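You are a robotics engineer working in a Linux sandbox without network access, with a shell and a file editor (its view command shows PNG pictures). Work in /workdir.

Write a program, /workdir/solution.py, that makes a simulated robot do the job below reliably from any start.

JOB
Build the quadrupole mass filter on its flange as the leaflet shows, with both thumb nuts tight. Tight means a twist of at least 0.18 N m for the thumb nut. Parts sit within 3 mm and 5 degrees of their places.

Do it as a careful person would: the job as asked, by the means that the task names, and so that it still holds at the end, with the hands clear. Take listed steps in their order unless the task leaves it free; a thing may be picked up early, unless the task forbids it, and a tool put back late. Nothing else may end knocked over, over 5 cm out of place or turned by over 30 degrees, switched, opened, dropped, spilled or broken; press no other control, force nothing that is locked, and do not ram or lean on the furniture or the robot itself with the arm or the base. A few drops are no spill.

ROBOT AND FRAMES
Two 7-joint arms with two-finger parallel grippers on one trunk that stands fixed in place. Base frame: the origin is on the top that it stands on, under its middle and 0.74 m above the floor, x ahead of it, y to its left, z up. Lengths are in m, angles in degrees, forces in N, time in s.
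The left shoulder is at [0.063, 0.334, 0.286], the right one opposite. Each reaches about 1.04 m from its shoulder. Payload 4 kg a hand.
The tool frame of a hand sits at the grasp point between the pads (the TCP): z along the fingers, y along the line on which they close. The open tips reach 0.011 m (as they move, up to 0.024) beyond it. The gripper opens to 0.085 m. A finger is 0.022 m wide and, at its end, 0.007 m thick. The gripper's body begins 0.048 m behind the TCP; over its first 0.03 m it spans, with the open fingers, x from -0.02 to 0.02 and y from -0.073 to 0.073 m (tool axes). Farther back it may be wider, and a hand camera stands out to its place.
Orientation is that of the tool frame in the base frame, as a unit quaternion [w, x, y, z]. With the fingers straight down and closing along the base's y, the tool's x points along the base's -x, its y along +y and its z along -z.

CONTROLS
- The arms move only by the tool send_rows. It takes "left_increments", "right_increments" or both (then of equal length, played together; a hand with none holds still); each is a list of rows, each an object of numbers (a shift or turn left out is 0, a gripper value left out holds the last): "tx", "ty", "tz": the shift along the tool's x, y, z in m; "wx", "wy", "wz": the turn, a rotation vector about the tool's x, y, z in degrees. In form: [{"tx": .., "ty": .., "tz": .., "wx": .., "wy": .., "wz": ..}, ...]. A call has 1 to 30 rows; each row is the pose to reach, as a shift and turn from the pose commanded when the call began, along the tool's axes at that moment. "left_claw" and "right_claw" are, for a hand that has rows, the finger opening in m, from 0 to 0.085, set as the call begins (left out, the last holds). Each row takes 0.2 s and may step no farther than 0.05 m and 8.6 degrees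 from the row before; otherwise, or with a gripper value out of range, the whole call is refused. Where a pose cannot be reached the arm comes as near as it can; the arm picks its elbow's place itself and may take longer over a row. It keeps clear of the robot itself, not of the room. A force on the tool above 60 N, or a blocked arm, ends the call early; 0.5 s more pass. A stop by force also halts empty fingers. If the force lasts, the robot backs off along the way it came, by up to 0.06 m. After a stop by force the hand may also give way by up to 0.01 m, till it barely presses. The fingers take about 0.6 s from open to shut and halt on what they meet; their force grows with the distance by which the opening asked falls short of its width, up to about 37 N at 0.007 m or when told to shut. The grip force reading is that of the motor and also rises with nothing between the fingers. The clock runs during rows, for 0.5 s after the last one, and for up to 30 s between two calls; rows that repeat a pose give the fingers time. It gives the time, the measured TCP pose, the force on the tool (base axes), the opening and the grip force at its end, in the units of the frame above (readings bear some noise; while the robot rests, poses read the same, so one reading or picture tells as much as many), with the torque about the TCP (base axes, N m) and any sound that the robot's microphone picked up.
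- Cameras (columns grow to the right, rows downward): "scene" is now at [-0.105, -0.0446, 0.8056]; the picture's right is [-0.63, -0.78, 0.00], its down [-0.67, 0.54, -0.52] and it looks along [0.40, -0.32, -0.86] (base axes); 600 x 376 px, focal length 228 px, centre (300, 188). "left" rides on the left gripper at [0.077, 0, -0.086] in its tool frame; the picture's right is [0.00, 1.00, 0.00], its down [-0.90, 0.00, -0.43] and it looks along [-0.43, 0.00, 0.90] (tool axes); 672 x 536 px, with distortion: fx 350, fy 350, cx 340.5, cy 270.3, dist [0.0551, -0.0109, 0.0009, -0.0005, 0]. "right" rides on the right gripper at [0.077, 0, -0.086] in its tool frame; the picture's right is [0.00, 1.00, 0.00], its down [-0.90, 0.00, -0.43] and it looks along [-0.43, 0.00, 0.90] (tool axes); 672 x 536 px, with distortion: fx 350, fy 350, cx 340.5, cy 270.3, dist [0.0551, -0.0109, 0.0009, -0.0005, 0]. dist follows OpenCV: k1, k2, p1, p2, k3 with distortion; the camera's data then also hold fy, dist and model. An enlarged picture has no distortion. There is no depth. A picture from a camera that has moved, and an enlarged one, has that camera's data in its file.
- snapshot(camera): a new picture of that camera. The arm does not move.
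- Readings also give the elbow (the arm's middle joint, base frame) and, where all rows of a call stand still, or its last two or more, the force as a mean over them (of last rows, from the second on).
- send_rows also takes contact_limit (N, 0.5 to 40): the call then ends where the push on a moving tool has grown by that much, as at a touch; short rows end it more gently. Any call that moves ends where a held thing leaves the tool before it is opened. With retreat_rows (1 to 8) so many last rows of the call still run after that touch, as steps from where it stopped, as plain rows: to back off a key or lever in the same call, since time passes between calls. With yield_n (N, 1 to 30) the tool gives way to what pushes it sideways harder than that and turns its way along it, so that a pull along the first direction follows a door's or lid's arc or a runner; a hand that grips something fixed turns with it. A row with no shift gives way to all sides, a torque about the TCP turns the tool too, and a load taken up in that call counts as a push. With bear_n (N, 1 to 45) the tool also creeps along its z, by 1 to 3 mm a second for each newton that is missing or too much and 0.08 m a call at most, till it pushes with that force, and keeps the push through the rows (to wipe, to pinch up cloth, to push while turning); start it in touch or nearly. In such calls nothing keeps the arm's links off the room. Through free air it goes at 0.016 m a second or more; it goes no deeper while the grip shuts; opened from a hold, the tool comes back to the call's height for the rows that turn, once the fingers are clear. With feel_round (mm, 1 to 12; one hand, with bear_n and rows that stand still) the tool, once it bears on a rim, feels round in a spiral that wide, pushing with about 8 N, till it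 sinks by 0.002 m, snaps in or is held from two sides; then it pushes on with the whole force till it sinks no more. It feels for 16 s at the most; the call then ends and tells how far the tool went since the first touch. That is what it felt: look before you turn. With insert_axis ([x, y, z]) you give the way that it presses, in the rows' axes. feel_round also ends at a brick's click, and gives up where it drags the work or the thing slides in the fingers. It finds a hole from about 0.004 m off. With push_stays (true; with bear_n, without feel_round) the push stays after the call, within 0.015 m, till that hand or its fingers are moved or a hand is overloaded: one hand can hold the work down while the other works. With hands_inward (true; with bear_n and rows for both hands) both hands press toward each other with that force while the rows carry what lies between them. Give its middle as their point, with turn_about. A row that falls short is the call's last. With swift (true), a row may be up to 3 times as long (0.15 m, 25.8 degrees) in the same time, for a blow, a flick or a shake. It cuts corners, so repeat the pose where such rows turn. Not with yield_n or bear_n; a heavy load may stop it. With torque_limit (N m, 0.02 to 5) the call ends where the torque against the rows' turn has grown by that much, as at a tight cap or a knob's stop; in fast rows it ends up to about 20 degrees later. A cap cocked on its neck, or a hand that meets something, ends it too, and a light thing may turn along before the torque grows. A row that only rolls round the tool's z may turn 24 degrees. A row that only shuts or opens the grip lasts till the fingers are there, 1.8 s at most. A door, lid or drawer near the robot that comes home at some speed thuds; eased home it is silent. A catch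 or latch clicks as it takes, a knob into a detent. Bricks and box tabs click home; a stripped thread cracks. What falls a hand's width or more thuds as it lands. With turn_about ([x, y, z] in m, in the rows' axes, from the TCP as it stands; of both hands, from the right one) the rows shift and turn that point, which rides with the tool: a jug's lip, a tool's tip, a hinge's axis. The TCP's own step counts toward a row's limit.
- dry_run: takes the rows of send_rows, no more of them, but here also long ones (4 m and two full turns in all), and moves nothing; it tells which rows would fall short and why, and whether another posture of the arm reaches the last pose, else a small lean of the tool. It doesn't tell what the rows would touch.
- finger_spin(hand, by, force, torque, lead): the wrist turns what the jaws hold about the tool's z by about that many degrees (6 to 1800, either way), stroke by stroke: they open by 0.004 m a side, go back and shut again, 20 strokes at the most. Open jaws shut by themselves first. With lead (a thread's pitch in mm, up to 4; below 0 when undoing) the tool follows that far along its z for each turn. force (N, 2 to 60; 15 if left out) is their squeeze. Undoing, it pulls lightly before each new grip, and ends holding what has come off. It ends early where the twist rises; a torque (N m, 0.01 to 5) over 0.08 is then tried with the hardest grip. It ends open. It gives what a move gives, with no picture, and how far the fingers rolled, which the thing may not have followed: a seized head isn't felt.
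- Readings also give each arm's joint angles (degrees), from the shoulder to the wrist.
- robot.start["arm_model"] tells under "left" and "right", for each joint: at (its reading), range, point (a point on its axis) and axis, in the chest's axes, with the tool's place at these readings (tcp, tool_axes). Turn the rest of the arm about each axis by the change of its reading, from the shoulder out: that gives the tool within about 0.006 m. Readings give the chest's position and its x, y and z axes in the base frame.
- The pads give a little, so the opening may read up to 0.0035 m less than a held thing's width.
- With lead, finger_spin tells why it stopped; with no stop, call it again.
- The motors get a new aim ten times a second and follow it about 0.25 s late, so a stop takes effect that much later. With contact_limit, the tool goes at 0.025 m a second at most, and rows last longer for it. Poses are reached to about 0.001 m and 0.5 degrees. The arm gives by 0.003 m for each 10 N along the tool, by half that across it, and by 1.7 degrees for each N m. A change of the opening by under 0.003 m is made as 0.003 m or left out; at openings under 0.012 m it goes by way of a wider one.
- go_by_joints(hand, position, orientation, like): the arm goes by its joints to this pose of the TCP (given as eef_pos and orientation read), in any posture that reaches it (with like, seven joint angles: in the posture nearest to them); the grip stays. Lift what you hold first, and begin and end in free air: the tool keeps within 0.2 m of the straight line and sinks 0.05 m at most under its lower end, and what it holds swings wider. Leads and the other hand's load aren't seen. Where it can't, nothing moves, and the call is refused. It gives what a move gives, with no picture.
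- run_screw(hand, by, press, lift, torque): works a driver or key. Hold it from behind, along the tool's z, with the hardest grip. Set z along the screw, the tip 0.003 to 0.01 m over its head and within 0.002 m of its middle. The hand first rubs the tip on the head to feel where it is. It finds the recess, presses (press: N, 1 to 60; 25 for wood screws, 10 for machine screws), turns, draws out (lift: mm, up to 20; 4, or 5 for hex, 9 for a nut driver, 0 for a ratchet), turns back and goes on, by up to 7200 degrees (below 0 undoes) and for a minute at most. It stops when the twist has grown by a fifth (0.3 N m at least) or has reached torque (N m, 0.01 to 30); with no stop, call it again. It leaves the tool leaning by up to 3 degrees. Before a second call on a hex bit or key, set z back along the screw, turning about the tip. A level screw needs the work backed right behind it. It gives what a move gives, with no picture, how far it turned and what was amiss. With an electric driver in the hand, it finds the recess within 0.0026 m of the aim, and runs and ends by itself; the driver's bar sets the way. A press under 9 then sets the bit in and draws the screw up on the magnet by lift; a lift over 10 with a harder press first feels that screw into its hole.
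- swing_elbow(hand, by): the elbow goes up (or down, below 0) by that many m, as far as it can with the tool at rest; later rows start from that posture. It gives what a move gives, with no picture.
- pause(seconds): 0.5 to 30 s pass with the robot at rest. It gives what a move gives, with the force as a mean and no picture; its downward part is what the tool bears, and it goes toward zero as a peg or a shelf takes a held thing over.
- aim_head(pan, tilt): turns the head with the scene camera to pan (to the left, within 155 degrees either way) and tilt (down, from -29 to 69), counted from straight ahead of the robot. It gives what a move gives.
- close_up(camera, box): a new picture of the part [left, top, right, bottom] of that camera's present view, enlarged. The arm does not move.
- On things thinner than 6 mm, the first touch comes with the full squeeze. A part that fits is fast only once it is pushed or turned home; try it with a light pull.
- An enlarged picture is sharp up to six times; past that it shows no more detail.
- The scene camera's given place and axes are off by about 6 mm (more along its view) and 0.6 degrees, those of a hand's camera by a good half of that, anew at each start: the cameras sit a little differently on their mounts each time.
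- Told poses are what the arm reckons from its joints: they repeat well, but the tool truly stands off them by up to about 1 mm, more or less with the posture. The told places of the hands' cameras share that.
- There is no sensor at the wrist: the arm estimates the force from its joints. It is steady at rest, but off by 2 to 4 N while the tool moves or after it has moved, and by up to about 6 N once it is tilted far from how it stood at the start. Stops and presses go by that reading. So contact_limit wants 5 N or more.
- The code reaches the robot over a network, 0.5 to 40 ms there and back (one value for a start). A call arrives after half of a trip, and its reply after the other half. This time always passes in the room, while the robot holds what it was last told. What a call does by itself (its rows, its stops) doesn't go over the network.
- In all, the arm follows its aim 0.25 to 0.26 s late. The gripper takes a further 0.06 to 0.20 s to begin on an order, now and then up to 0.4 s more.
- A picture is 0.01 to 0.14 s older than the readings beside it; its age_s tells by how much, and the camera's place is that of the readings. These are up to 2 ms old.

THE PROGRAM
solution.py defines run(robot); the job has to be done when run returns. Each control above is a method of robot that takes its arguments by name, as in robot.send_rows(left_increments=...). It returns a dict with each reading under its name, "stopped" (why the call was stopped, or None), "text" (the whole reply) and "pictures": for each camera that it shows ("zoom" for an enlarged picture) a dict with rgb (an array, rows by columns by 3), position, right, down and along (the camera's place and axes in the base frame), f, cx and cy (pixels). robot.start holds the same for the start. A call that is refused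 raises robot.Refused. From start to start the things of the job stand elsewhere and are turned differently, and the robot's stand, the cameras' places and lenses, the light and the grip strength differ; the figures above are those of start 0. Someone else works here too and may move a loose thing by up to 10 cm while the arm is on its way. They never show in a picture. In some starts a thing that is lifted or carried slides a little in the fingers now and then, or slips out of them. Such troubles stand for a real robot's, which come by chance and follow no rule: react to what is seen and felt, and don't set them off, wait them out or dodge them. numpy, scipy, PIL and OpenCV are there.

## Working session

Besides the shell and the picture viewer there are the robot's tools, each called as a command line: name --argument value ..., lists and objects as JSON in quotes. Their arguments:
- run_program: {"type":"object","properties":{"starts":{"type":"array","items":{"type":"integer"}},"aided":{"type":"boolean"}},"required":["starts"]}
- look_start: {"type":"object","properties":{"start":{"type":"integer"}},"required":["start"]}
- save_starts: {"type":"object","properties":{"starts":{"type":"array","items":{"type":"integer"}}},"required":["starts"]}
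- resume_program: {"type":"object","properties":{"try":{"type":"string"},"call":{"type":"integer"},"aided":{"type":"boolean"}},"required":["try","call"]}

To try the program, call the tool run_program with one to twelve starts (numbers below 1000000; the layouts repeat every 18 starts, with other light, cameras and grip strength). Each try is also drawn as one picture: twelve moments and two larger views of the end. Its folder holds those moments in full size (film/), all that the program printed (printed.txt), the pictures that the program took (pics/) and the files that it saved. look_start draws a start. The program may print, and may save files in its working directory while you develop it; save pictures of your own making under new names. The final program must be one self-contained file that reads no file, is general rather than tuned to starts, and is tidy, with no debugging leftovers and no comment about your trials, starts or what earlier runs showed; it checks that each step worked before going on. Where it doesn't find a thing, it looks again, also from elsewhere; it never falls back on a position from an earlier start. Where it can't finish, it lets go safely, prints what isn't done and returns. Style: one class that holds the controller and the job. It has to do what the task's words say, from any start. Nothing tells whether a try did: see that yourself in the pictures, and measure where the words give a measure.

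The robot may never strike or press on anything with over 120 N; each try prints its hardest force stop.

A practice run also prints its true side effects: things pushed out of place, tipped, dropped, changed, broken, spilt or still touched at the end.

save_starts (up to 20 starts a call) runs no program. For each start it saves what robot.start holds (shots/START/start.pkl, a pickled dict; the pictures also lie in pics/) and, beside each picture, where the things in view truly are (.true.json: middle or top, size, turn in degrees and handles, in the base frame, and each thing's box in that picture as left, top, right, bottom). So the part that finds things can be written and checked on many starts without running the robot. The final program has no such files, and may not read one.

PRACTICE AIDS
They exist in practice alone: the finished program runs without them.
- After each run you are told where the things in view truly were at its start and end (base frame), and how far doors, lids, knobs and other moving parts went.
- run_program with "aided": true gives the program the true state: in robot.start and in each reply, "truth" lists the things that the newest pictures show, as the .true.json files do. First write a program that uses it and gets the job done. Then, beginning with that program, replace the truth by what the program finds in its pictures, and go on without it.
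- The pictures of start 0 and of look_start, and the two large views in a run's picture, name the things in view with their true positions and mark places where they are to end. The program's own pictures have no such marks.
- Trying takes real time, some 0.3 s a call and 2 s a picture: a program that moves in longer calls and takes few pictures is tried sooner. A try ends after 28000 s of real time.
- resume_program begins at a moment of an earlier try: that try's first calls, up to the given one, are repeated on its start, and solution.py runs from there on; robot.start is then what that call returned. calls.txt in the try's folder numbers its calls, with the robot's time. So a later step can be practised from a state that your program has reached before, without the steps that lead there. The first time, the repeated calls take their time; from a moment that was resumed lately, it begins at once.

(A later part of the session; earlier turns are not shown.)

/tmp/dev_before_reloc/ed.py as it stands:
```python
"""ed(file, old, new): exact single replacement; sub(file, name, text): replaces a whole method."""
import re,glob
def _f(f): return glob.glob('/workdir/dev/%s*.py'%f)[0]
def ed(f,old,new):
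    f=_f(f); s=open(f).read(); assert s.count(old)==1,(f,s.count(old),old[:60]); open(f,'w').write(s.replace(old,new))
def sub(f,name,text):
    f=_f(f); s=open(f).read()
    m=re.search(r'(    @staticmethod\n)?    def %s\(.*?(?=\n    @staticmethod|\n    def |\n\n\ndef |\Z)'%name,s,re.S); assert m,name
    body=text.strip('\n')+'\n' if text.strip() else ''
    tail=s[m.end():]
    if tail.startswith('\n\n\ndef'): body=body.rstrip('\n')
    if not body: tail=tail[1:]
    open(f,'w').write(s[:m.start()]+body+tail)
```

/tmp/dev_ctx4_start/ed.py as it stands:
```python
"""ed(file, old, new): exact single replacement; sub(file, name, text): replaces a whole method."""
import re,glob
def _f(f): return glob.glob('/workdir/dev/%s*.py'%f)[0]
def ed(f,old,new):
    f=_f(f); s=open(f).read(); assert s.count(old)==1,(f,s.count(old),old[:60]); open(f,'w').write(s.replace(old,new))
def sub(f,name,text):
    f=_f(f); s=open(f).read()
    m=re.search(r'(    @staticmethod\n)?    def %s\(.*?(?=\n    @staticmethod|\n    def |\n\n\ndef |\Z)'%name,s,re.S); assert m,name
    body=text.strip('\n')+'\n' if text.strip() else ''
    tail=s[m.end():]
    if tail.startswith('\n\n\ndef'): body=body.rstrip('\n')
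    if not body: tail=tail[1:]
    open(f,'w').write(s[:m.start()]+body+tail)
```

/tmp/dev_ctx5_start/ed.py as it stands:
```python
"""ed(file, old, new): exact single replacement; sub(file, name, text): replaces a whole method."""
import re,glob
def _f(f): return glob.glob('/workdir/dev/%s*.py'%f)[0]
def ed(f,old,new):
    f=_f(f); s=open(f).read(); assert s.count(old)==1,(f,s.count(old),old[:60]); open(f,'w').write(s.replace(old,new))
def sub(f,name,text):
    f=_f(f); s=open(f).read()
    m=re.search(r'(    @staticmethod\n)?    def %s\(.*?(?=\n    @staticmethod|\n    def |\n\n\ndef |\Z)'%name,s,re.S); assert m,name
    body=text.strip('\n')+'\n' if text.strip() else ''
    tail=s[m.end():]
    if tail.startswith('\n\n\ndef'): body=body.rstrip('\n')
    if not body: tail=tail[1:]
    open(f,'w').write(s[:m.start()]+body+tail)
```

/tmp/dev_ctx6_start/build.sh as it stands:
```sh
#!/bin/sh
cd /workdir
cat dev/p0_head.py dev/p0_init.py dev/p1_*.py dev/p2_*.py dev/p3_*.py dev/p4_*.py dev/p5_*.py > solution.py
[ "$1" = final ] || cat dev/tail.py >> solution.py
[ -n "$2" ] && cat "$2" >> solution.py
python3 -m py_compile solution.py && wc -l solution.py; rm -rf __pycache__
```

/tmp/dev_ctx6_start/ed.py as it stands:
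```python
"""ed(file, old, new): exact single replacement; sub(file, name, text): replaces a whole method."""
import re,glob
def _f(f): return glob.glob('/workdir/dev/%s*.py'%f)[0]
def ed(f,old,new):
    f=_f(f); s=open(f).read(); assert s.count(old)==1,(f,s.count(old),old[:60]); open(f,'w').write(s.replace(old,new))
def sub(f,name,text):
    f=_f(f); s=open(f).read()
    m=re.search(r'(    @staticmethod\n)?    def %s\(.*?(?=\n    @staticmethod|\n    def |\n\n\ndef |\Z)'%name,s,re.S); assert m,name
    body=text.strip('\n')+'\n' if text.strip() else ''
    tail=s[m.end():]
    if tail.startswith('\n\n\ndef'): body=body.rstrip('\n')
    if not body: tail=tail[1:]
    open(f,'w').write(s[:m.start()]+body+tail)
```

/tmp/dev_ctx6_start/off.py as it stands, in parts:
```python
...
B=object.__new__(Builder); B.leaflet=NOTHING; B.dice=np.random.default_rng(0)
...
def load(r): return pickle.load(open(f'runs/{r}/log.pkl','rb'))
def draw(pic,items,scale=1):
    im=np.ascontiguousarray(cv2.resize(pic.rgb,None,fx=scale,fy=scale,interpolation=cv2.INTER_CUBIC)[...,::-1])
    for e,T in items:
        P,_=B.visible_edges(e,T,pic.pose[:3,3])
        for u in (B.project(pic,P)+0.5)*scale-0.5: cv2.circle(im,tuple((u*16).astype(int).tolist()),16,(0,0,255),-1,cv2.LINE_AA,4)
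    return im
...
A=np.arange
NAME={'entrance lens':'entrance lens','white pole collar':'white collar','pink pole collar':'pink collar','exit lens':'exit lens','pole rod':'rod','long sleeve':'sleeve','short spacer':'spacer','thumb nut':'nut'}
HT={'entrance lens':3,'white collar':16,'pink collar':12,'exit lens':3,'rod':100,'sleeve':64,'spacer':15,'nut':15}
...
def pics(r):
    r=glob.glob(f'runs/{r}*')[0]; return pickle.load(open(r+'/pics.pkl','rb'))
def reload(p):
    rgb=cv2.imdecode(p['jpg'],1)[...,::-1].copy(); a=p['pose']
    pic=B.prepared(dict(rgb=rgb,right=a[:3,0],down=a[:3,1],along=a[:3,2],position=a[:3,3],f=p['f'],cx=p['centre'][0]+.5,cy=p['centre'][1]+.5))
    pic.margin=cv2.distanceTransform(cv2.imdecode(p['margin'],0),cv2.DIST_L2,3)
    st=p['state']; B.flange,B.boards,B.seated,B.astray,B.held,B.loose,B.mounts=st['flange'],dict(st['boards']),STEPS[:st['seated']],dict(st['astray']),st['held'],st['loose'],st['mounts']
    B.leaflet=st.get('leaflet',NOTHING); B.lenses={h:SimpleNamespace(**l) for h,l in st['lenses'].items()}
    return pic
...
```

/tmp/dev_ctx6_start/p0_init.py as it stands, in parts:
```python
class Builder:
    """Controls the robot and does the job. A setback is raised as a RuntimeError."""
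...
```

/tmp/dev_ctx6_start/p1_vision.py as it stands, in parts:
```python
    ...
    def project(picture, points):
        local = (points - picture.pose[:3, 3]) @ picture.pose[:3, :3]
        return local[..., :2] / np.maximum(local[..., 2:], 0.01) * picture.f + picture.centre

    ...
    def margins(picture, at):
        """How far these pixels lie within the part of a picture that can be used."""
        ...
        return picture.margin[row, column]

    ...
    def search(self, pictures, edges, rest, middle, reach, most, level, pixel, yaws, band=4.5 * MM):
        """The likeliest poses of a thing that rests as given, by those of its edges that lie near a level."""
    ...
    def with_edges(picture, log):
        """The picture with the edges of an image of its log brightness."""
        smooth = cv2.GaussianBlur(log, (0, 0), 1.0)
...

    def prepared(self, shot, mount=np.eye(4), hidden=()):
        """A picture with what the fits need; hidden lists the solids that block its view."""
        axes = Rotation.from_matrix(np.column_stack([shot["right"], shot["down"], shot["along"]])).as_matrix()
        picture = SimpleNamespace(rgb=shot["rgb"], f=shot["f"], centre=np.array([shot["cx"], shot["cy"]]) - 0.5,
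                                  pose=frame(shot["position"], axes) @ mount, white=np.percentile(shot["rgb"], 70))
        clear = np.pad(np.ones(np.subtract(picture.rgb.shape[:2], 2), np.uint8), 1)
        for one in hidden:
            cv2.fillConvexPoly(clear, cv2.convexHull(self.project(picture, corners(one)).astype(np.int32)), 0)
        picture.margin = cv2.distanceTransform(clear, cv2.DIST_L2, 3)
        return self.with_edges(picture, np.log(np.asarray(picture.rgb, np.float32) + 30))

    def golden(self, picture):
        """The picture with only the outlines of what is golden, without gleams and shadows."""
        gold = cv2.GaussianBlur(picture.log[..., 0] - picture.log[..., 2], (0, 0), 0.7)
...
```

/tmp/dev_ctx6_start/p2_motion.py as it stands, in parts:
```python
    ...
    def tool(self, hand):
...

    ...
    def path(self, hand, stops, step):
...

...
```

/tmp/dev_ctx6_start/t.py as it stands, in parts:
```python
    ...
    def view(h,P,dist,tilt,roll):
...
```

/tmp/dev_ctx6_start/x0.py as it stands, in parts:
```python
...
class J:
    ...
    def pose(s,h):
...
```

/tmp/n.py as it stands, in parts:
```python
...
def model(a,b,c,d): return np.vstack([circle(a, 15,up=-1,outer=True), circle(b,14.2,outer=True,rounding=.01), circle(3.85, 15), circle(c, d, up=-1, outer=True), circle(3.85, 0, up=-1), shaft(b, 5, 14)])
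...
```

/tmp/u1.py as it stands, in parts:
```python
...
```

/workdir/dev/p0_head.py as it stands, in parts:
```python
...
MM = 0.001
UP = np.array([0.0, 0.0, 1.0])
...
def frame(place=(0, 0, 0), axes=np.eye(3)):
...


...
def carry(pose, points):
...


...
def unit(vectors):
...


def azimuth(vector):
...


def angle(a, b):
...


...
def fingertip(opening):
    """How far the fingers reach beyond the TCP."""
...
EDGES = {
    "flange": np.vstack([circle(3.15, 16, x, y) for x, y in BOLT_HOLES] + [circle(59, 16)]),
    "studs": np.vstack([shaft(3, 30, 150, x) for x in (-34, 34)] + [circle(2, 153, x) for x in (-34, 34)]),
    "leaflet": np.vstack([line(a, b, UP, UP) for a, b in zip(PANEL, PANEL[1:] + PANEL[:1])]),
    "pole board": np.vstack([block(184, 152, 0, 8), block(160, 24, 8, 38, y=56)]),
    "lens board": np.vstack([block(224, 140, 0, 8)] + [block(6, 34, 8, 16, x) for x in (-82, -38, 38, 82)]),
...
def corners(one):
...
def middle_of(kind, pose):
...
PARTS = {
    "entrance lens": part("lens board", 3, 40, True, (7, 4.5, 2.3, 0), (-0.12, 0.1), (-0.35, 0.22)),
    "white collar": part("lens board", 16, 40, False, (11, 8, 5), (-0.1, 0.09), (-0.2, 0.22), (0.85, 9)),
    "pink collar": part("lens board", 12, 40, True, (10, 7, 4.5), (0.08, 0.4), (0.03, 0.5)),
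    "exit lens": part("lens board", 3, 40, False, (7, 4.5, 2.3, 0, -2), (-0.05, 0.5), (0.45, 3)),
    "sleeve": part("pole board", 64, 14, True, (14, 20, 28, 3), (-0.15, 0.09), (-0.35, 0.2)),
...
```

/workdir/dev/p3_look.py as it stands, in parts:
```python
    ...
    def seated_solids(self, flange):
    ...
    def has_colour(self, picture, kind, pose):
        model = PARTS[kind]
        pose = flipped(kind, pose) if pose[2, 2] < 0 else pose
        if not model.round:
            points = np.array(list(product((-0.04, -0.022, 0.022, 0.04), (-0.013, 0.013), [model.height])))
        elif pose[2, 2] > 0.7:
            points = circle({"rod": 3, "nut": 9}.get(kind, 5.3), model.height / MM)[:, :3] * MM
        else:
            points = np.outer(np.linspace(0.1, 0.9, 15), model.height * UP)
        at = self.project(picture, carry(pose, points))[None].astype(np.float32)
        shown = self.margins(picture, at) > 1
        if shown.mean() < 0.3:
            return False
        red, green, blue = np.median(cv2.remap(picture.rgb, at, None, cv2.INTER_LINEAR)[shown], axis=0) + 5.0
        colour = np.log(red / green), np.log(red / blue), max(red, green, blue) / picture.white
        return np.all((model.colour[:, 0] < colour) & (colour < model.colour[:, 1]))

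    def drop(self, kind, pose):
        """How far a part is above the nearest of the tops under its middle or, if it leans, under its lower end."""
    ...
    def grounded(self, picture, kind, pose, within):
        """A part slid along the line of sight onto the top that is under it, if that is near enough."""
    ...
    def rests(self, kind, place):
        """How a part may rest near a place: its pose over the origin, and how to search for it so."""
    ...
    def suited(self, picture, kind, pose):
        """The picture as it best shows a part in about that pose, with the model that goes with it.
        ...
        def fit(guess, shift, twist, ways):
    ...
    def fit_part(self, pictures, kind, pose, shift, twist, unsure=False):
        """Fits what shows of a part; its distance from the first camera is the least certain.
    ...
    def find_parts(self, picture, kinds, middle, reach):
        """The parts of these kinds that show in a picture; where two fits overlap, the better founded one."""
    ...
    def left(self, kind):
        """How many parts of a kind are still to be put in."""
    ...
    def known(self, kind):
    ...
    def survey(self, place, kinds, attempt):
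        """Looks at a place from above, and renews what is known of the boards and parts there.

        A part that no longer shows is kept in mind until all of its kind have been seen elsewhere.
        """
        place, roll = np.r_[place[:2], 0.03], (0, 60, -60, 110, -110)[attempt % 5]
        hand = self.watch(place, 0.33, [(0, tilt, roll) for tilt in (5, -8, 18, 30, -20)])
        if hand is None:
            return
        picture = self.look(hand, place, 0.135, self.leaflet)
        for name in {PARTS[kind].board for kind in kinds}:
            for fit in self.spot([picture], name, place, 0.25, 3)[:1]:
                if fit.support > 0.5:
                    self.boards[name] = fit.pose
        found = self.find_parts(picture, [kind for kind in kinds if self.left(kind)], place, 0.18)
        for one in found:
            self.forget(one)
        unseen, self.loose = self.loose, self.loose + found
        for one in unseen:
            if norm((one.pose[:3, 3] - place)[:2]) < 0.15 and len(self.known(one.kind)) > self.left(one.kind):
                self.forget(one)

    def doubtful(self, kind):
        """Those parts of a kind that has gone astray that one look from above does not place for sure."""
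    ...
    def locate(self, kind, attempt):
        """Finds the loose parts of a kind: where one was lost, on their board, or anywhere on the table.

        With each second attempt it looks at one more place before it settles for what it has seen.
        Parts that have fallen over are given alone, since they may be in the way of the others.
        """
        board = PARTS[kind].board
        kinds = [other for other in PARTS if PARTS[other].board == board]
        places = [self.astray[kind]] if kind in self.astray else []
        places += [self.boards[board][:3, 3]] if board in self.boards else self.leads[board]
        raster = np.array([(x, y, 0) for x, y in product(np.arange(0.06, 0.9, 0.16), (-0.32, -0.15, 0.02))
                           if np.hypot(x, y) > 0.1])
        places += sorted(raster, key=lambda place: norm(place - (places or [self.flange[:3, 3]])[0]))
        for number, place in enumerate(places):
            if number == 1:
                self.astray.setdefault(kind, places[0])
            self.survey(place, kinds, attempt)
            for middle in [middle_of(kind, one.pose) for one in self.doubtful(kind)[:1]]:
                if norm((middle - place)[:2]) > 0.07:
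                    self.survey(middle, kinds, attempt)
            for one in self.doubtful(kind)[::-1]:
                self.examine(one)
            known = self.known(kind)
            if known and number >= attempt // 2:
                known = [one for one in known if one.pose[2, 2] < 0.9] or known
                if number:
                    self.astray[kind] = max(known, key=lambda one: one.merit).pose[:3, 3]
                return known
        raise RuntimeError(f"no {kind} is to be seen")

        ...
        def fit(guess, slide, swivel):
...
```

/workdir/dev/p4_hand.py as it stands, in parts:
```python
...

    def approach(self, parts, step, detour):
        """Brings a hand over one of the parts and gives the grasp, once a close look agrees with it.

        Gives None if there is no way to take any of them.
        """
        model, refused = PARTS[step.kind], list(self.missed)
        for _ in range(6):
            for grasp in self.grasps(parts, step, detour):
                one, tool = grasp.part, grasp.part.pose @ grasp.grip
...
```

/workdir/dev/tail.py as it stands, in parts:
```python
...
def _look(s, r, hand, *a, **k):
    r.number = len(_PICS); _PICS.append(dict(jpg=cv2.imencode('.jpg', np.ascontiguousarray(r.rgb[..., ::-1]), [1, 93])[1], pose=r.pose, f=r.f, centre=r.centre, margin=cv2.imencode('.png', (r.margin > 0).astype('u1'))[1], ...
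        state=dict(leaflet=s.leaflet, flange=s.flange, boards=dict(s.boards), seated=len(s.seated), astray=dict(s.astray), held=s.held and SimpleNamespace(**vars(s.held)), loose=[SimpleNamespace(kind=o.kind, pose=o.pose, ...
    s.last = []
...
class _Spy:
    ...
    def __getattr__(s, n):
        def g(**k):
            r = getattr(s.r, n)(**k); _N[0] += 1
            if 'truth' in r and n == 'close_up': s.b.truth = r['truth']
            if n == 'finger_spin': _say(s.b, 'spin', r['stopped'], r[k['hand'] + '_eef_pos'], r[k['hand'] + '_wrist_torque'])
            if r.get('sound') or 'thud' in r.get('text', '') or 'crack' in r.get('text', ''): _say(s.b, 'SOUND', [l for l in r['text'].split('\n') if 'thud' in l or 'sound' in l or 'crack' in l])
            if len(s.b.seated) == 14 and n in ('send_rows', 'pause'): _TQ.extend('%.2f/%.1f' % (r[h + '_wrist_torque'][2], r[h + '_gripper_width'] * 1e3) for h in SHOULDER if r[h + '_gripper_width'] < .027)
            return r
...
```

View /workdir/view/a.png

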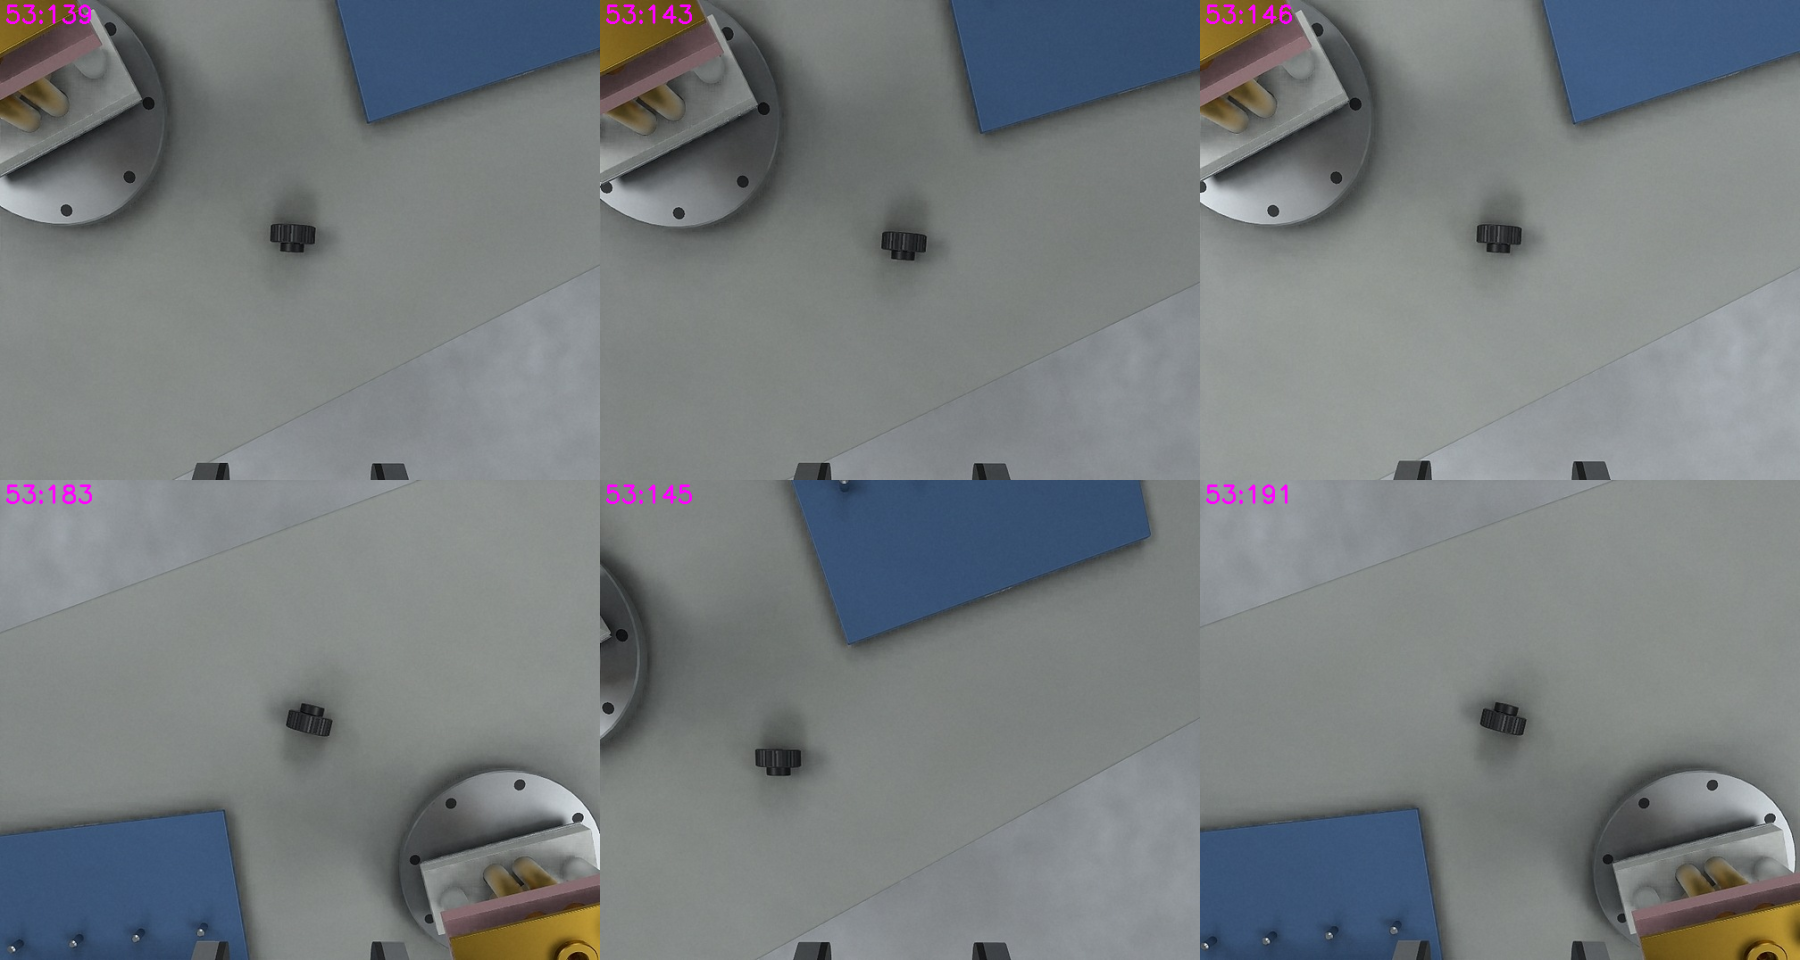

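```bash
cd /workdir && cat > /tmp/u2.py <<'E'
exec(open('/workdir/dev/off.py').read())
P=pics('036_start53'); kind='nut'; model=PARTS[kind]
for n,place in ((139,(469,-310)),(143,(465,-302)),(146,(466,-307)),(149,(466,-308)),(187,(540,-320))):
    pic=reload(P[n]); middle=np.r_[np.array(place)*MM,.03]
    for rest,how in B.rests(kind,middle):
        if rest[2,2]>.7 or how['level']>.1: continue
        sh=B.suited(pic,kind,rest)
        G=B.search([sh],sh.model,rest,middle,.18,200,**how); k=0
        for i,g in enumerate(G):
            ok=B.has_colour(pic,kind,g) and abs(B.drop(kind,g))<.04; k+=ok
            if norm(middle_of(kind,g)[:2]-(.466,-.308))<.015:
                g2=B.grounded(pic,kind,g,.01); f=B.fit_part([sh],kind,g2,1.2,1.5,True)
                print(n,'rank',i,'of',len(G),'okrank',k,ok,middle_of(kind,g2)*1e3,'az %.0f'%azimuth(g[:3,2]),'->',middle_of(kind,f.pose)*1e3,'az %.0f t%.0f s%.2f e%.0f'%(azimuth(f.pose[:3,2]),angle(f.pose[:3,2],UP),f.support,f.evidence))
E
python3 /tmp/u2.py
```

```text
139 rank 66 of 125 okrank 5 False [ 465.38 -307.18   12.5 ] az 60 -> [ 466.12 -307.26   13.5 ] az 60 t84 s0.71 e29
139 rank 78 of 125 okrank 5 False [ 475.33 -302.91   12.5 ] az -20 -> [ 472.44 -305.86   38.2 ] az 151 t91 s0.43 e5
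139 rank 81 of 125 okrank 5 False [ 469.65 -317.13   12.5 ] az -92 -> [ 469.45 -316.75   14.83] az 87 t59 s0.30 e-5
139 rank 82 of 125 okrank 6 True [ 473.91 -311.44   12.5 ] az 60 -> [ 468.72 -308.68   13.49] az 60 t84 s0.60 e21
139 rank 91 of 125 okrank 6 False [ 472.49 -294.38   12.5 ] az -116 -> [ 473.58 -294.7    13.  ] az -119 t92 s0.49 e13
139 rank 97 of 125 okrank 7 False [ 465.38 -297.23   12.5 ] az 132 -> [ 465.84 -298.16   33.91] az 140 t89 s0.47 e9
143 rank 62 of 123 okrank 2 False [ 465.66 -307.68   12.5 ] az 60 -> [ 465.63 -307.46   18.14] az 60 t85 s0.72 e31
143 rank 70 of 123 okrank 3 False [ 475.61 -301.99   12.5 ] az -20 -> [ 475.58 -301.8    13.8 ] az -27 t81 s0.54 e13
143 rank 78 of 123 okrank 4 True [ 472.76 -311.95   12.5 ] az 52 -> [ 466.03 -307.73   18.94] az 60 t85 s0.65 e25
143 rank 79 of 123 okrank 4 False [ 469.92 -317.63   12.5 ] az -84 -> [ 470.3  -319.32   20.66] az -90 t88 s0.36 e-1
143 rank 88 of 123 okrank 4 False [ 465.66 -297.73   12.5 ] az 132 -> [ 463.07 -300.55   35.07] az 140 t90 s0.44 e8
146 rank 73 of 140 okrank 7 False [ 466.64 -307.02   12.5 ] az 60 -> [ 466.   -307.29   18.33] az 60 t84 s0.73 e30
146 rank 89 of 140 okrank 8 False [ 476.59 -302.76   12.5 ] az -20 -> [ 475.   -304.34   13.84] az -28 t81 s0.42 e6
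146 rank 97 of 140 okrank 8 False [ 470.9 -318.4   12.5] az -68 -> [ 470.88 -318.14   14.83] az 115 t61 s0.30 e-5
146 rank 107 of 140 okrank 8 False [ 466.64 -297.07   12.5 ] az 132 -> [ 462.16 -298.45   14.7 ] az -50 t67 s0.43 e6
149 rank 76 of 141 okrank 7 False [ 466.63 -306.61   12.5 ] az 60 -> [ 466.34 -306.92   18.86] az 60 t84 s0.72 e29
149 rank 92 of 141 okrank 8 False [ 476.58 -302.35   12.5 ] az -20 -> [ 476.45 -301.85   13.74] az -30 t82 s0.52 e14
149 rank 94 of 141 okrank 8 False [ 470.9  -316.56   12.5 ] az -84 -> [ 470.81 -312.42   32.07] az -89 t85 s0.38 e3
149 rank 101 of 141 okrank 8 False [ 462.37 -315.14   12.5 ] az -100 -> [ 463.89 -313.1    33.41] az -99 t83 s0.31 e-4
149 rank 105 of 141 okrank 8 False [ 465.21 -295.24   12.5 ] az 140 -> [ 465.83 -298.21   12.84] az 144 t90 s0.41 e5
187 rank 71 of 180 okrank 8 True [ 466.77 -307.12   12.5 ] az 60 -> [ 465.95 -307.58   13.04] az 60 t88 s0.81 e33
187 rank 80 of 180 okrank 10 False [ 452.56 -315.64   12.5 ] az 44 -> [ 452.15 -316.84   12.84] az 45 t90 s0.29 e-7
187 rank 85 of 180 okrank 10 False [ 472.46 -318.49   12.5 ] az -68 -> [ 472.1  -319.41   12.82] az -65 t90 s0.36 e2
```

```bash
cd /workdir && cat > /tmp/u3.py <<'E'
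exec(open('/workdir/dev/off.py').read())
P=pics('036_start53'); kind='nut'; model=PARTS[kind]
for n,place in ((139,(469,-310)),(146,(466,-307)),(187,(540,-320))):
    pic=reload(P[n]); middle=np.r_[np.array(place)*MM,.03]
    for rest,how in B.rests(kind,middle):
        if rest[2,2]>.7 or how['level']>.1: continue
        sh=B.suited(pic,kind,rest)
        G=B.search([sh],sh.model,rest,middle,.18,200,**how); k=0
        g=[g for g in G if norm(middle_of(kind,g)[:2]-(.466,-.308))<.015][0]
        pts=np.outer(np.linspace(0.1, 0.9, 15), model.height * UP)
        at=B.project(pic,carry(g,pts))[None].astype(np.float32)
        print(n,pic.white,cv2.remap(pic.rgb,at,None,cv2.INTER_LINEAR)[0].tolist(),B.margins(pic,at).min(),B.drop(kind,g),B.has_colour(pic,kind,g),g[2,2])
        print([ (middle_of(kind,q)[:2]*1e3).astype(int).tolist() for q in G[:70:3]])
E
python3 /tmp/u3.py
```

```text
139 134.0 [[38, 39, 41], [38, 39, 41], [39, 41, 41], [35, 37, 36], [36, 38, 39], [69, 72, 73], [74, 77, 78], [77, 80, 82], [80, 84, 85], [86, 90, 91], [70, 74, 75], [62, 66, 67], [64, 68, 69], [66, 70, 71], [74, 75, 79]] 242.5704 0.007999999999999997 False 2.2204460492503128e-16
[[367, -210], [367, -222], [534, -239], [400, -166], [567, -289], [553, -286], [375, -250], [610, -296], [399, -161], [580, -279], [596, -282], [589, -280], [381, -264], [374, -264], [412, -257], [384, -173], [363, -261], [439, -189], [406, -200], [524, -226], [520, -250], [396, -200], [464, -307], [391, -151]]
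146 149.0 [[37, 38, 40], [39, 40, 42], [32, 33, 35], [46, 47, 49], [71, 72, 74], [82, 83, 85], [84, 85, 87], [78, 79, 81], [84, 85, 87], [81, 82, 84], [81, 82, 84], [82, 83, 85], [83, 84, 86], [84, 85, 87], [84, 85, 87]] 242.5704 0.007999999999999997 False 2.2204460492503128e-16
[[368, -209], [391, -209], [400, -209], [381, -175], [535, -233], [410, -215], [557, -287], [566, -288], [617, -286], [572, -290], [377, -250], [616, -297], [631, -300], [628, -287], [381, -263], [396, -200], [436, -200], [411, -257], [363, -261], [354, -200], [403, -200], [442, -229], [520, -251], [388, -200]]
187 149.0 [[35, 36, 38], [32, 33, 35], [27, 28, 30], [50, 51, 53], [53, 54, 56], [50, 52, 53], [51, 55, 56], [48, 52, 53], [49, 53, 54], [48, 52, 53], [47, 51, 52], [46, 50, 51], [46, 50, 51], [52, 56, 57], [34, 38, 38]] 174.76527 0.007999999999999997 True 2.2204460492503128e-16
[[538, -239], [537, -246], [544, -207], [545, -199], [446, -200], [603, -283], [556, -275], [646, -290], [573, -290], [453, -200], [681, -296], [556, -288], [583, -292], [615, -297], [649, -303], [658, -304], [681, -308], [665, -306], [434, -220], [440, -201], [531, -213], [526, -245], [719, -281], [717, -288]]
```

```bash
cd /workdir && rm -rf /tmp/dev_ctx7_start && cp -r dev /tmp/dev_ctx7_start && cat > /tmp/e1.py <<'E'
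import sys; sys.path.insert(0,'/workdir/dev')
from ed import *
ed('p3','''            points = np.outer(np.linspace(0.1, 0.9, 15), model.height * UP)
''','''            across = np.linspace(-0.2, 0.2, 4) * model.width
            points = np.array(list(product(across, across, np.linspace(0.1, 0.9, 9) * model.height)))
''')
ed('p3','''            if norm((one.pose[:3, 3] - place)[:2]) < 0.15 and len(self.known(one.kind)) > self.left(one.kind):
''','''            sure = len(self.known(one.kind)) - len(self.doubtful(one.kind))
            if norm((one.pose[:3, 3] - place)[:2]) < 0.15 and sure > self.left(one.kind):
''')
ed('p3','''            known = self.known(kind)
            if known and''','''            known = self.known(kind)[-self.left(kind):]
            if known and''')
E
python3 /tmp/e1.py; python3 /tmp/u1.py; cat /tmp/t9.py; cat > /tmp/u4.py <<'E'
import cv2,glob,json,numpy as np
fs=sorted(glob.glob('/workdir/runs/036_start44/pics/*zoom*.png'))
print(len(fs),fs[:2]); print(json.load(open(fs[20][:-4]+'.json')))
for f in fs[8:200:16]:
    im=cv2.imread(f).astype(np.float32); j=json.load(open(f[:-4]+'.json'))
    o=[]
    for s in (0.01,1,2,3):
        a=cv2.GaussianBlur(im,(0,0),s); gx=cv2.Sobel(a,-1,1,0,scale=1/8); o.append(1.48*np.median(np.abs(gx)))
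    r=im-cv2.GaussianBlur(im,(0,0),3)
    print(f[-14:],im.shape,'f %.0f'%j.get('f',0),'white',np.percentile(im,70),'grad noise',np.round(o,2),'pix',round(1.48*np.median(np.abs(r)),2),'chan corr %.2f'%np.corrcoef(r[...,0].ravel().clip(-4,4),r[...,2].ravel().clip(-4,4))[0,1])
E
python3 /tmp/u4.py
```

```text
139 6s [ 466 -307   13] t84 s0.71 e29*; [ 470 -310   31] t84 s0.60 e17*; [ 435 -202   28] t90 s0.50 e8; [ 432 -217   29] t93 s0.47 e5
140 6s [ 465 -308   12] t90 s0.69 e23*
142 3s [ 464 -302   14] t107 s0.53 e12*
143 5s [ 465 -307   18] t85 s0.72 e31*; [ 465 -308   35] t85 s0.55 e16*; [ 432 -219   48] t94 s0.53 e11
145 8s [ 466 -307   12] t89 s0.81 e32*; [ 434 -220   29] t106 s0.63 e20; [ 446 -200   32] t96 s0.45 e6; [ 435 -211   14] t105 s0.43 e3; [ 428 -226   14] t106 s0.41 e2
146 8s [ 466 -307   18] t84 s0.72 e30*; [ 435 -208   48] t87 s0.48 e8; [ 392 -212   30] t70 s0.49 e6
149 8s [ 466 -306   18] t84 s0.72 e29*; [ 438 -201   28] t90 s0.50 e11
183 5s [ 465 -307   19] t83 s0.70 e29*; [ 468 -309   18] t83 s0.55 e17*; [ 434 -211   49] t87 s0.40 e16
187 8s [ 465 -307   13] t88 s0.81 e33*; [ 436 -215   31] t108 s0.55 e13; [ 423 -230   51] t61 s0.37 e0
191 9s [ 465 -307   19] t83 s0.68 e27*; [ 472 -310   13] t83 s0.57 e19*; [ 431 -215   29] t92 s0.54 e12; [ 412 -223   52] t67 s0.47 e7; [ 434 -202   29] t90 s0.44 e3
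exec(open('/workdir/dev/off.py').read())
P=pics('028_start30')
for n in (13,14,15,16,17,18,19,22,23,25,27,28,29,30,32,33):
    pic=reload(P[n]); t=time.time()
    B.astray.setdefault('entrance lens',np.zeros(3))
    c=pic.pose[:3,3]-pic.pose[:3,2]*(pic.pose[2,3]-.03)/pic.pose[2,2]
    f=B.find_parts(pic,['entrance lens','white collar','pink collar','exit lens'],c,0.18)
    print(n,c*1e3,[(o.kind[:4],middle_of(o.kind,o.pose)*1e3,round(angle(o.pose[:3,2],UP)),float(round(o.support,2))) for o in f if o.kind[0] in 'ew' and o.kind[1]!='x'],'%.1fs'%(time.time()-t))
240 ['/workdir/runs/036_start44/pics/013_zoom.png', '/workdir/runs/036_start44/pics/014_zoom.png']
{'position': [0.3723, -0.1905, 0.2933], 'right': [-0.0004, -1.0, -0.0005], 'down': [-0.9996, 0.0004, 0.0283], 'along': [-0.0283, 0.0005, -0.9996], 'f': 633.4, 'cx': 317.4, 'cy': 308.2, 'age_s': 0.02}
s/027_zoom.png (538, 672, 3) f 842 white 19.0 grad noise [1.11 0.5  0.2  0.12] pix 2.01 chan corr 0.81
s/103_zoom.png (538, 672, 3) f 901 white 145.0 grad noise [0.92 0.45 0.25 0.2 ] pix 1.51 chan corr 0.86
s/172_zoom.png (538, 672, 3) f 784 white 22.0 grad noise [1.11 0.51 0.21 0.13] pix 2.07 chan corr 0.82
s/239_zoom.png (538, 672, 3) f 894 white 137.0 grad noise [0.92 0.47 0.29 0.25] pix 1.63 chan corr 0.87
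s/302_zoom.png (538, 672, 3) f 631 white 18.0 grad noise [1.11 0.5  0.21 0.12] pix 2.03 chan corr 0.80
s/368_zoom.png (538, 672, 3) f 764 white 20.0 grad noise [1.11 0.49 0.2  0.12] pix 2.02 chan corr 0.80
s/418_zoom.png (538, 672, 3) f 786 white 18.0 grad noise [1.11 0.5  0.21 0.13] pix 2.02 chan corr 0.80
s/488_zoom.png (538, 672, 3) f 1682 white 16.0 grad noise [1.11 0.47 0.18 0.09] pix 1.95 chan corr 0.78
s/541_zoom.png (538, 672, 3) f 629 white 21.0 grad noise [1.11 0.53 0.21 0.12] pix 2.34 chan corr 0.86
s/598_zoom.png (538, 672, 3) f 1828 white 14.0 grad noise [1.11 0.46 0.17 0.09] pix 1.9 chan corr 0.79
s/681_zoom.png (538, 672, 3) f 631 white 21.0 grad noise [1.11 0.47 0.18 0.1 ] pix 1.95 chan corr 0.79
s/736_zoom.png (538, 672, 3) f 1522 white 8.0 grad noise [1.11 0.46 0.18 0.09] pix 1.93 chan corr 0.78
```

```bash
cd /workdir && cat > /tmp/u5.py <<'E'
exec(open('/workdir/dev/off.py').read())
P=pics('036_start44'); fs=sorted(glob.glob('/workdir/runs/036_start44/pics/*zoom*.png'))[6:]
os.makedirs('/tmp/dark44',exist_ok=True)
if len(fs)==len(P):
    for p,f in zip(P,fs): p['jpg']=np.fromfile(f,np.uint8)
    pickle.dump(P,open('/tmp/dark44/pics.pkl','wb'))
P=pickle.load(open('/tmp/dark44/pics.pkl','rb'))
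orig=Builder.prepared
def patch(gain,blur):
    def prepared(self,shot,*a,**k):
        rgb=np.asarray(shot['rgb'],np.float32)*gain
        if blur: rgb=cv2.GaussianBlur(rgb,(0,0),blur)
        return orig(self,{**shot,'rgb':rgb},*a,**k)
    Builder.prepared=prepared
def truth(p,near):
    tr=[np.array(t['centre']) for t in p['truth'] if t['name']=='thumb nut']; return min(tr,key=lambda c:norm(c-near))
for gain,blur in eval(sys.argv[1]):
    patch(gain,blur); print('gain',gain,'blur',blur); o=[]
    for n in (111,112,114,201,218):
        pic=reload(P[n]); B.astray={}; eye=pic.pose[:3,3]; d=unit(pic.pose[:3,:3]@np.r_[(np.array(pic.rgb.shape[1::-1])/2-pic.centre)/pic.f,1]); c=truth(P[n],eye-d*(eye[2]-.016)/d[2])
        f=B.fit_part([B.suited(pic,'nut',np.eye(4))],'nut',frame(c+(.001,-.001,-.0075)),1.5,2); o.append('%.2f %s'%(f.support,((middle_of('nut',f.pose)-c)*1e3).round(1)))
    print(' approach',' | '.join(o)); o=[]
    for n in (203,205,207,220,222):
        pic=reload(P[n]); tool=P[n]['tool']; pose=tool@B.held.pose; pivot=carry(tool,(fingertip(.025)-.005)*UP); c=truth(P[n],tool[:3,3])
        f=B.fit([pic],EDGES['nut'],pose,(.6,.34,.6),(.5,.5,.5),(tool[:3,:3],tool[:3,:3]),pivot,B.seated_solids(B.flange)); o.append('%.2f %s'%(f.support,((middle_of('nut',f.pose)-c)*1e3).round(1)))
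    print(' grip    ',' | '.join(o)); o=[]
    for n in (210,216,225,229,231,233):
        pic=reload(P[n]); x=-.034 if n in(210,216,231) else .034; c=truth(P[n],carry(B.flange,(x,0,.145))); fits=[]
        for h in np.arange(.137,.156,.003):
            fits.append(B.fit([pic],EDGES['nut'],B.flange@frame((x,0,h)),(.8,.8,1.2),(.3,.3,.15),screens=B.seated_solids(B.flange)))
            if fits[-1].support>.7: break
        f=max(fits,key=lambda f:f.merit); o.append('%.2f %s c%d'%(f.support,((middle_of('nut',f.pose)-c)*1e3).round(1),B.has_colour(pic,'nut',f.pose)))
    print(' inspect ',' | '.join(o)); o=[]
    for n in (113,115,118,122,151,155,164,217):
        pic=reload(P[n]); B.astray={}; f=B.find_parts(pic,['nut'],np.array([.65,-.19,.03]),.18)
        o.append(' '.join('%.2f/%.1f'%(q.support,norm(middle_of('nut',q.pose)-truth(P[n],q.pose[:3,3]))*1e3) for q in f))
    print(' survey  ',' | '.join(o),flush=True)
E
python3 /tmp/u5.py "[(1,0),(7,0),(7,1.5),(7,2.5),(7,4)]"
```

```text
gain 1 blur 0
 approach 0.45 [-0.7  0.6 -1.3] | 0.49 [-0.9  0.7 -1.3] | 0.41 [-0.4  0.4 -0.6] | 0.42 [-1.3  0.9 -1.3] | 0.44 [-0.5  1.  -0.9]
 grip     0.26 [-0.5  0.   0.1] | 0.50 [-0.   0.2  1. ] | 0.43 [-0.1  1.   1.2] | 0.24 [ 0.   0.4 -0.4] | 0.37 [0.2 0.9 0.4]
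 inspect  0.59 [-0.1  0.2  1. ] c0 | 0.51 [0.5 0.6 2.2] c1 | 0.40 [0.2 1.  1.1] c1 | 0.42 [-0.3  0.7  1.3] c1 | 0.64 [-0.   0.7  2.1] c0 | 0.40 [-0.3 -0.   2.6] c1
 survey   0.45/1.6 |  | 0.51/1.7 |  |  |  | 0.49/2.0 0.46/1.7 | 
gain 7 blur 0
 approach 0.58 [-0.6  0.6 -1.3] | 0.58 [-1.   0.7 -1.3] | 0.55 [-0.4  0.5 -0.6] | 0.52 [-1.3  0.9 -1.3] | 0.53 [-0.5  1.  -0.9]
 grip     0.31 [-0.5  0.   0.1] | 0.55 [-0.   0.2  0.9] | 0.51 [-0.1  1.1  1.2] | 0.36 [ 0.1  0.5 -0.4] | 0.46 [0.2 0.9 0.4]
 inspect  0.63 [-0.1  0.2  1.1] c1 | 0.60 [0.5 0.5 2.2] c1 | 0.48 [0.3 0.4 2.2] c1 | 0.57 [-0.3  0.7  1.2] c1 | 0.70 [-0.   0.7  2.1] c1 | 0.47 [-0.3 -0.1  2.7] c0
 survey    | 0.47/1.5 | 0.57/1.7 0.48/1.7 | 0.48/1.8 | 0.49/2.4 0.44/2.1 | 0.48/1.3 | 0.52/2.0 0.50/1.8 | 
gain 7 blur 1.5
 approach 0.52 [-0.8  0.5 -1.3] | 0.51 [-1.   0.7 -1.3] | 0.55 [-0.4  0.5 -0.6] | 0.47 [-1.3  0.9 -1.3] | 0.55 [-0.4  1.1 -0.9]
 grip     0.28 [-0.4  0.1  0.2] | 0.53 [-0.1  0.2  0.8] | 0.48 [-0.2  1.   1.1] | 0.37 [0.1 0.4 0. ] | 0.48 [0.1 0.9 0.3]
 inspect  0.68 [-0.1  0.2  1. ] c1 | 0.61 [ 0.  -0.1  0.9] c0 | 0.47 [0.2 1.  1. ] c1 | 0.51 [-0.3  0.7  1.1] c1 | 0.68 [-0.1  0.8  1.9] c1 | 0.49 [-0.4 -0.1  2.6] c1
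 survey   0.56/1.6 0.51/1.6 | 0.54/1.3 | 0.62/1.8 0.46/1.5 | 0.49/1.7 0.48/1.7 | 0.48/2.3 0.46/2.2 | 0.51/1.3 | 0.61/2.0 0.54/1.7 | 0.53/1.7
gain 7 blur 2.5
 approach 0.56 [-0.8  0.6 -1.3] | 0.52 [-1.   0.7 -1.3] | 0.55 [-0.4  0.5 -0.6] | 0.56 [-1.3  0.8 -1.3] | 0.55 [-0.4  1.1 -0.9]
 grip     0.33 [-0.4  0.3  0.1] | 0.52 [-0.2  0.2  0.7] | 0.49 [-0.2  1.   1. ] | 0.41 [ 0.   0.4 -0. ] | 0.52 [0.1 0.9 0.2]
 inspect  0.60 [-0.2  0.3  0.8] c1 | 0.59 [ 0.  -0.1  0.9] c1 | 0.50 [0.3 1.  0.9] c1 | 0.49 [-0.3  0.7  1. ] c1 | 0.66 [-0.1  0.8  1.8] c1 | 0.48 [-0.4 -0.1  2.5] c1
 survey   0.51/1.6 0.47/1.6 | 0.43/1.6 0.43/1.6 | 0.64/1.8 0.45/1.6 | 0.55/1.5 0.42/1.7 | 0.49/2.3 0.45/2.2 | 0.48/1.4 | 0.61/2.0 0.54/1.7 | 0.60/1.8
gain 7 blur 4
 approach 0.55 [-0.7  0.6 -1.3] | 0.57 [-1.1  0.7 -1.3] | 0.51 [-0.4  0.5 -0.6] | 0.54 [-1.3  0.9 -1.3] | 0.55 [-0.4  1.1 -0.9]
 grip     0.41 [-0.4  0.3  0. ] | 0.45 [-0.3  0.1  0.5] | 0.46 [-0.3  1.   0.8] | 0.48 [-0.1  0.4 -0. ] | 0.51 [-0.   0.9  0.1]
 inspect  0.50 [-0.1  0.3  0.8] c1 | 0.55 [ 0.1 -0.   0.9] c1 | 0.51 [0.3 1.2 0.5] c1 | 0.45 [-0.3  0.7  0.9] c1 | 0.59 [-0.1  0.7  1.8] c1 | 0.44 [-0.4 -0.2  2.4] c1
 survey   0.47/1.7 0.46/1.6 | 0.45/1.7 | 0.64/1.7 | 0.55/1.5 |  |  | 0.61/2.1 0.52/1.8 | 0.56/1.9
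```

```bash
cd /workdir && cat > /tmp/e2.py <<'E'
import sys; sys.path.insert(0,'/workdir/dev')
from ed import *
sub('p1','prepared','''    def prepared(self, shot, mount=np.eye(4), hidden=()):
        """A picture with what the fits need, brightened and smoothed if it is dim; hidden lists what blocks its view."""
        axes = Rotation.from_matrix(np.column_stack([shot["right"], shot["down"], shot["along"]])).as_matrix()
        gain = float(np.clip(100 / (np.percentile(shot["rgb"], 70) + 1), 1, 8))
        rgb = cv2.GaussianBlur(gain * np.asarray(shot["rgb"], np.float32), (0, 0), 0.28 * gain)
        picture = SimpleNamespace(rgb=rgb, f=shot["f"], centre=np.array([shot["cx"], shot["cy"]]) - 0.5,
                                  pose=frame(shot["position"], axes) @ mount, white=np.percentile(rgb, 70))
        clear = np.pad(np.ones(np.subtract(rgb.shape[:2], 2), np.uint8), 1)
        for one in hidden:
            cv2.fillConvexPoly(clear, cv2.convexHull(self.project(picture, corners(one)).astype(np.int32)), 0)
        picture.margin = cv2.distanceTransform(clear, cv2.DIST_L2, 3)
        return self.with_edges(picture, np.log(rgb + 30))
''')
E
python3 /tmp/e2.py; sed -i "s/np.ascontiguousarray(r.rgb\[..., ::-1\])/np.ascontiguousarray(r.rgb[..., ::-1].clip(0, 255).round().astype('u1'))/" dev/tail.py
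sed -i "s/cv2.resize(pic.rgb,None/cv2.resize(pic.rgb.clip(0,255).astype('u1'),None/" dev/off.py
grep -n -A16 'def prepared' dev/p1_vision.py | head -20; python3 /tmp/u5.py "[(1,0)]"; cat dev/juggle.py | head -30
cat > dev/dim.py <<'E'


# ---- DIM HARNESS ----
_run0 = run
def run(robot):
    rng = np.random.default_rng(5); mode = int(robot.start['pictures']['scene']['rgb'][::7, ::7].sum()) % 3
    gains = [dict(left=.12, scene=1.5), dict(left=.12, right=.12, scene=.12), dict(left=1.55, right=1.55)][mode]
    gains = {c: g * 180 / np.percentile(robot.start['pictures'][c]['rgb'], 70) for c, g in gains.items()}
    print('GAINS', {c: round(float(g), 2) for c, g in gains.items()})
    def spoil(shot, cam):
        if cam in gains:
            im = shot['rgb'] * gains[cam]
            if gains[cam] < 1: im = im + rng.normal(0, 1.8, im.shape[:2] + (1,)) + rng.normal(0, .8, im.shape)
            shot['rgb'] = im.round().clip(0, 255).astype('u1')
    class R:
        start = robot.start; Refused = robot.Refused
        def __getattr__(s, n):
            def g(**k):
                r = getattr(robot, n)(**k)
                if n in ('close_up', 'snapshot'):
                    for shot in r['pictures'].values(): spoil(shot, k['camera'])
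                return r
            return g
    _run0(R())
E
dev/build.sh dev; rm -rf runs/*/pics
```

```text
197:    def prepared(self, shot, mount=np.eye(4), hidden=()):
198-        """A picture with what the fits need, brightened and smoothed if it is dim; hidden lists what blocks its view."""
199-        axes = Rotation.from_matrix(np.column_stack([shot["right"], shot["down"], shot["along"]])).as_matrix()
200-        gain = float(np.clip(100 / (np.percentile(shot["rgb"], 70) + 1), 1, 8))
201-        rgb = cv2.GaussianBlur(gain * np.asarray(shot["rgb"], np.float32), (0, 0), 0.28 * gain)
202-        picture = SimpleNamespace(rgb=rgb, f=shot["f"], centre=np.array([shot["cx"], shot["cy"]]) - 0.5,
203-                                  pose=frame(shot["position"], axes) @ mount, white=np.percentile(rgb, 70))
204-        clear = np.pad(np.ones(np.subtract(rgb.shape[:2], 2), np.uint8), 1)
205-        for one in hidden:
206-            cv2.fillConvexPoly(clear, cv2.convexHull(self.project(picture, corners(one)).astype(np.int32)), 0)
207-        picture.margin = cv2.distanceTransform(clear, cv2.DIST_L2, 3)
208-        return self.with_edges(picture, np.log(rgb + 30))
209-
210-    def golden(self, picture):
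211-        """The picture with only the outlines of what is golden, without gleams and shadows."""
212-        gold = cv2.GaussianBlur(picture.log[..., 0] - picture.log[..., 2], (0, 0), 0.7)
213-        gold = np.clip(gold - np.percentile(gold, 60), 0.1, 0.5)
gain 1 blur 0
 approach 0.53 [-0.8  0.6 -1.3] | 0.53 [-1.   0.7 -1.3] | 0.56 [-0.4  0.5 -0.6] | 0.49 [-1.3  0.9 -1.3] | 0.53 [-0.4  1.1 -0.9]
 grip     0.28 [-0.4  0.1  0.1] | 0.54 [-0.1  0.2  0.8] | 0.48 [-0.2  1.   1. ] | 0.36 [ 0.   0.4 -0.1] | 0.50 [0.1 0.9 0.3]
 inspect  0.67 [-0.1  0.2  1. ] c1 | 0.57 [ 0.  -0.1  1. ] c1 | 0.49 [0.3 1.  1. ] c1 | 0.49 [-0.3  0.7  1.1] c1 | 0.69 [-0.1  0.7  1.9] c1 | 0.49 [-0.4 -0.1  2.6] c1
 survey   0.53/1.6 0.50/1.7 | 0.52/1.3 | 0.61/1.8 0.46/1.5 | 0.48/1.7 0.46/1.7 | 0.48/2.3 0.46/2.2 | 0.53/1.3 | 0.61/2.0 0.52/1.7 | 0.51/1.7


# ---- JUGGLE: only drops and recoveries of plates ----
_R = np.random.default_rng(); _C = {'n': None, 'dropped': False}
_take, _play, _enter = Builder.take, Builder.play, Builder.enter
def _take2(s, g):
    _take(s, g); _C['n'] = int(_R.integers(7, 20)) if g.direct else None
def _drop(s, hand, poses):
    _say(s, 'CHAOS drop', s.held.kind, _d(s.tool(hand) @ s.held.pose)); _C['n'] = None; _C['dropped'] = True
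    _play(s, hand, poses, PARTS[s.held.kind].width + .006)
    return _play(s, hand, [s.aim[hand]] * 2, 0)
def _play2(s, hand, poses, opening=None, **k):
    if not s.held or _C['n'] is None or hand != s.held.hand: return _play(s, hand, poses, opening, **k)
    if _C['n'] >= len(poses): _C['n'] -= len(poses); return _play(s, hand, poses, opening, **k)
    n, _C['n'] = _C['n'], None
    if n: _play(s, hand, poses[:n], opening, **k)
    return _drop(s, hand, poses[n:n + 1])
def _enter2(s, st): _drop(s, s.held.hand, [s.aim[s.held.hand]])
Builder.take, Builder.play, Builder.enter = _take2, _play2, _enter2
def _build(s):
    s.prepare(); s.locate('rod', 0); good = bad = 0
    for k in _R.permutation([0, 0, 11, 11, 1, 4])[:6]:
        step = STEPS[k]
        for rep in range(2):
            _C['dropped'] = False
            for attempt in range(8):
                try: s.fetch(step, s.locate(step.kind, attempt))
                except s.setbacks: s.recover()
                if _C['dropped']: break
            _say(s, 'JUGGLE', step.kind, 'OK' if _C['dropped'] else 'FAIL', 'attempts', attempt + 1)
1685 solution.py
```

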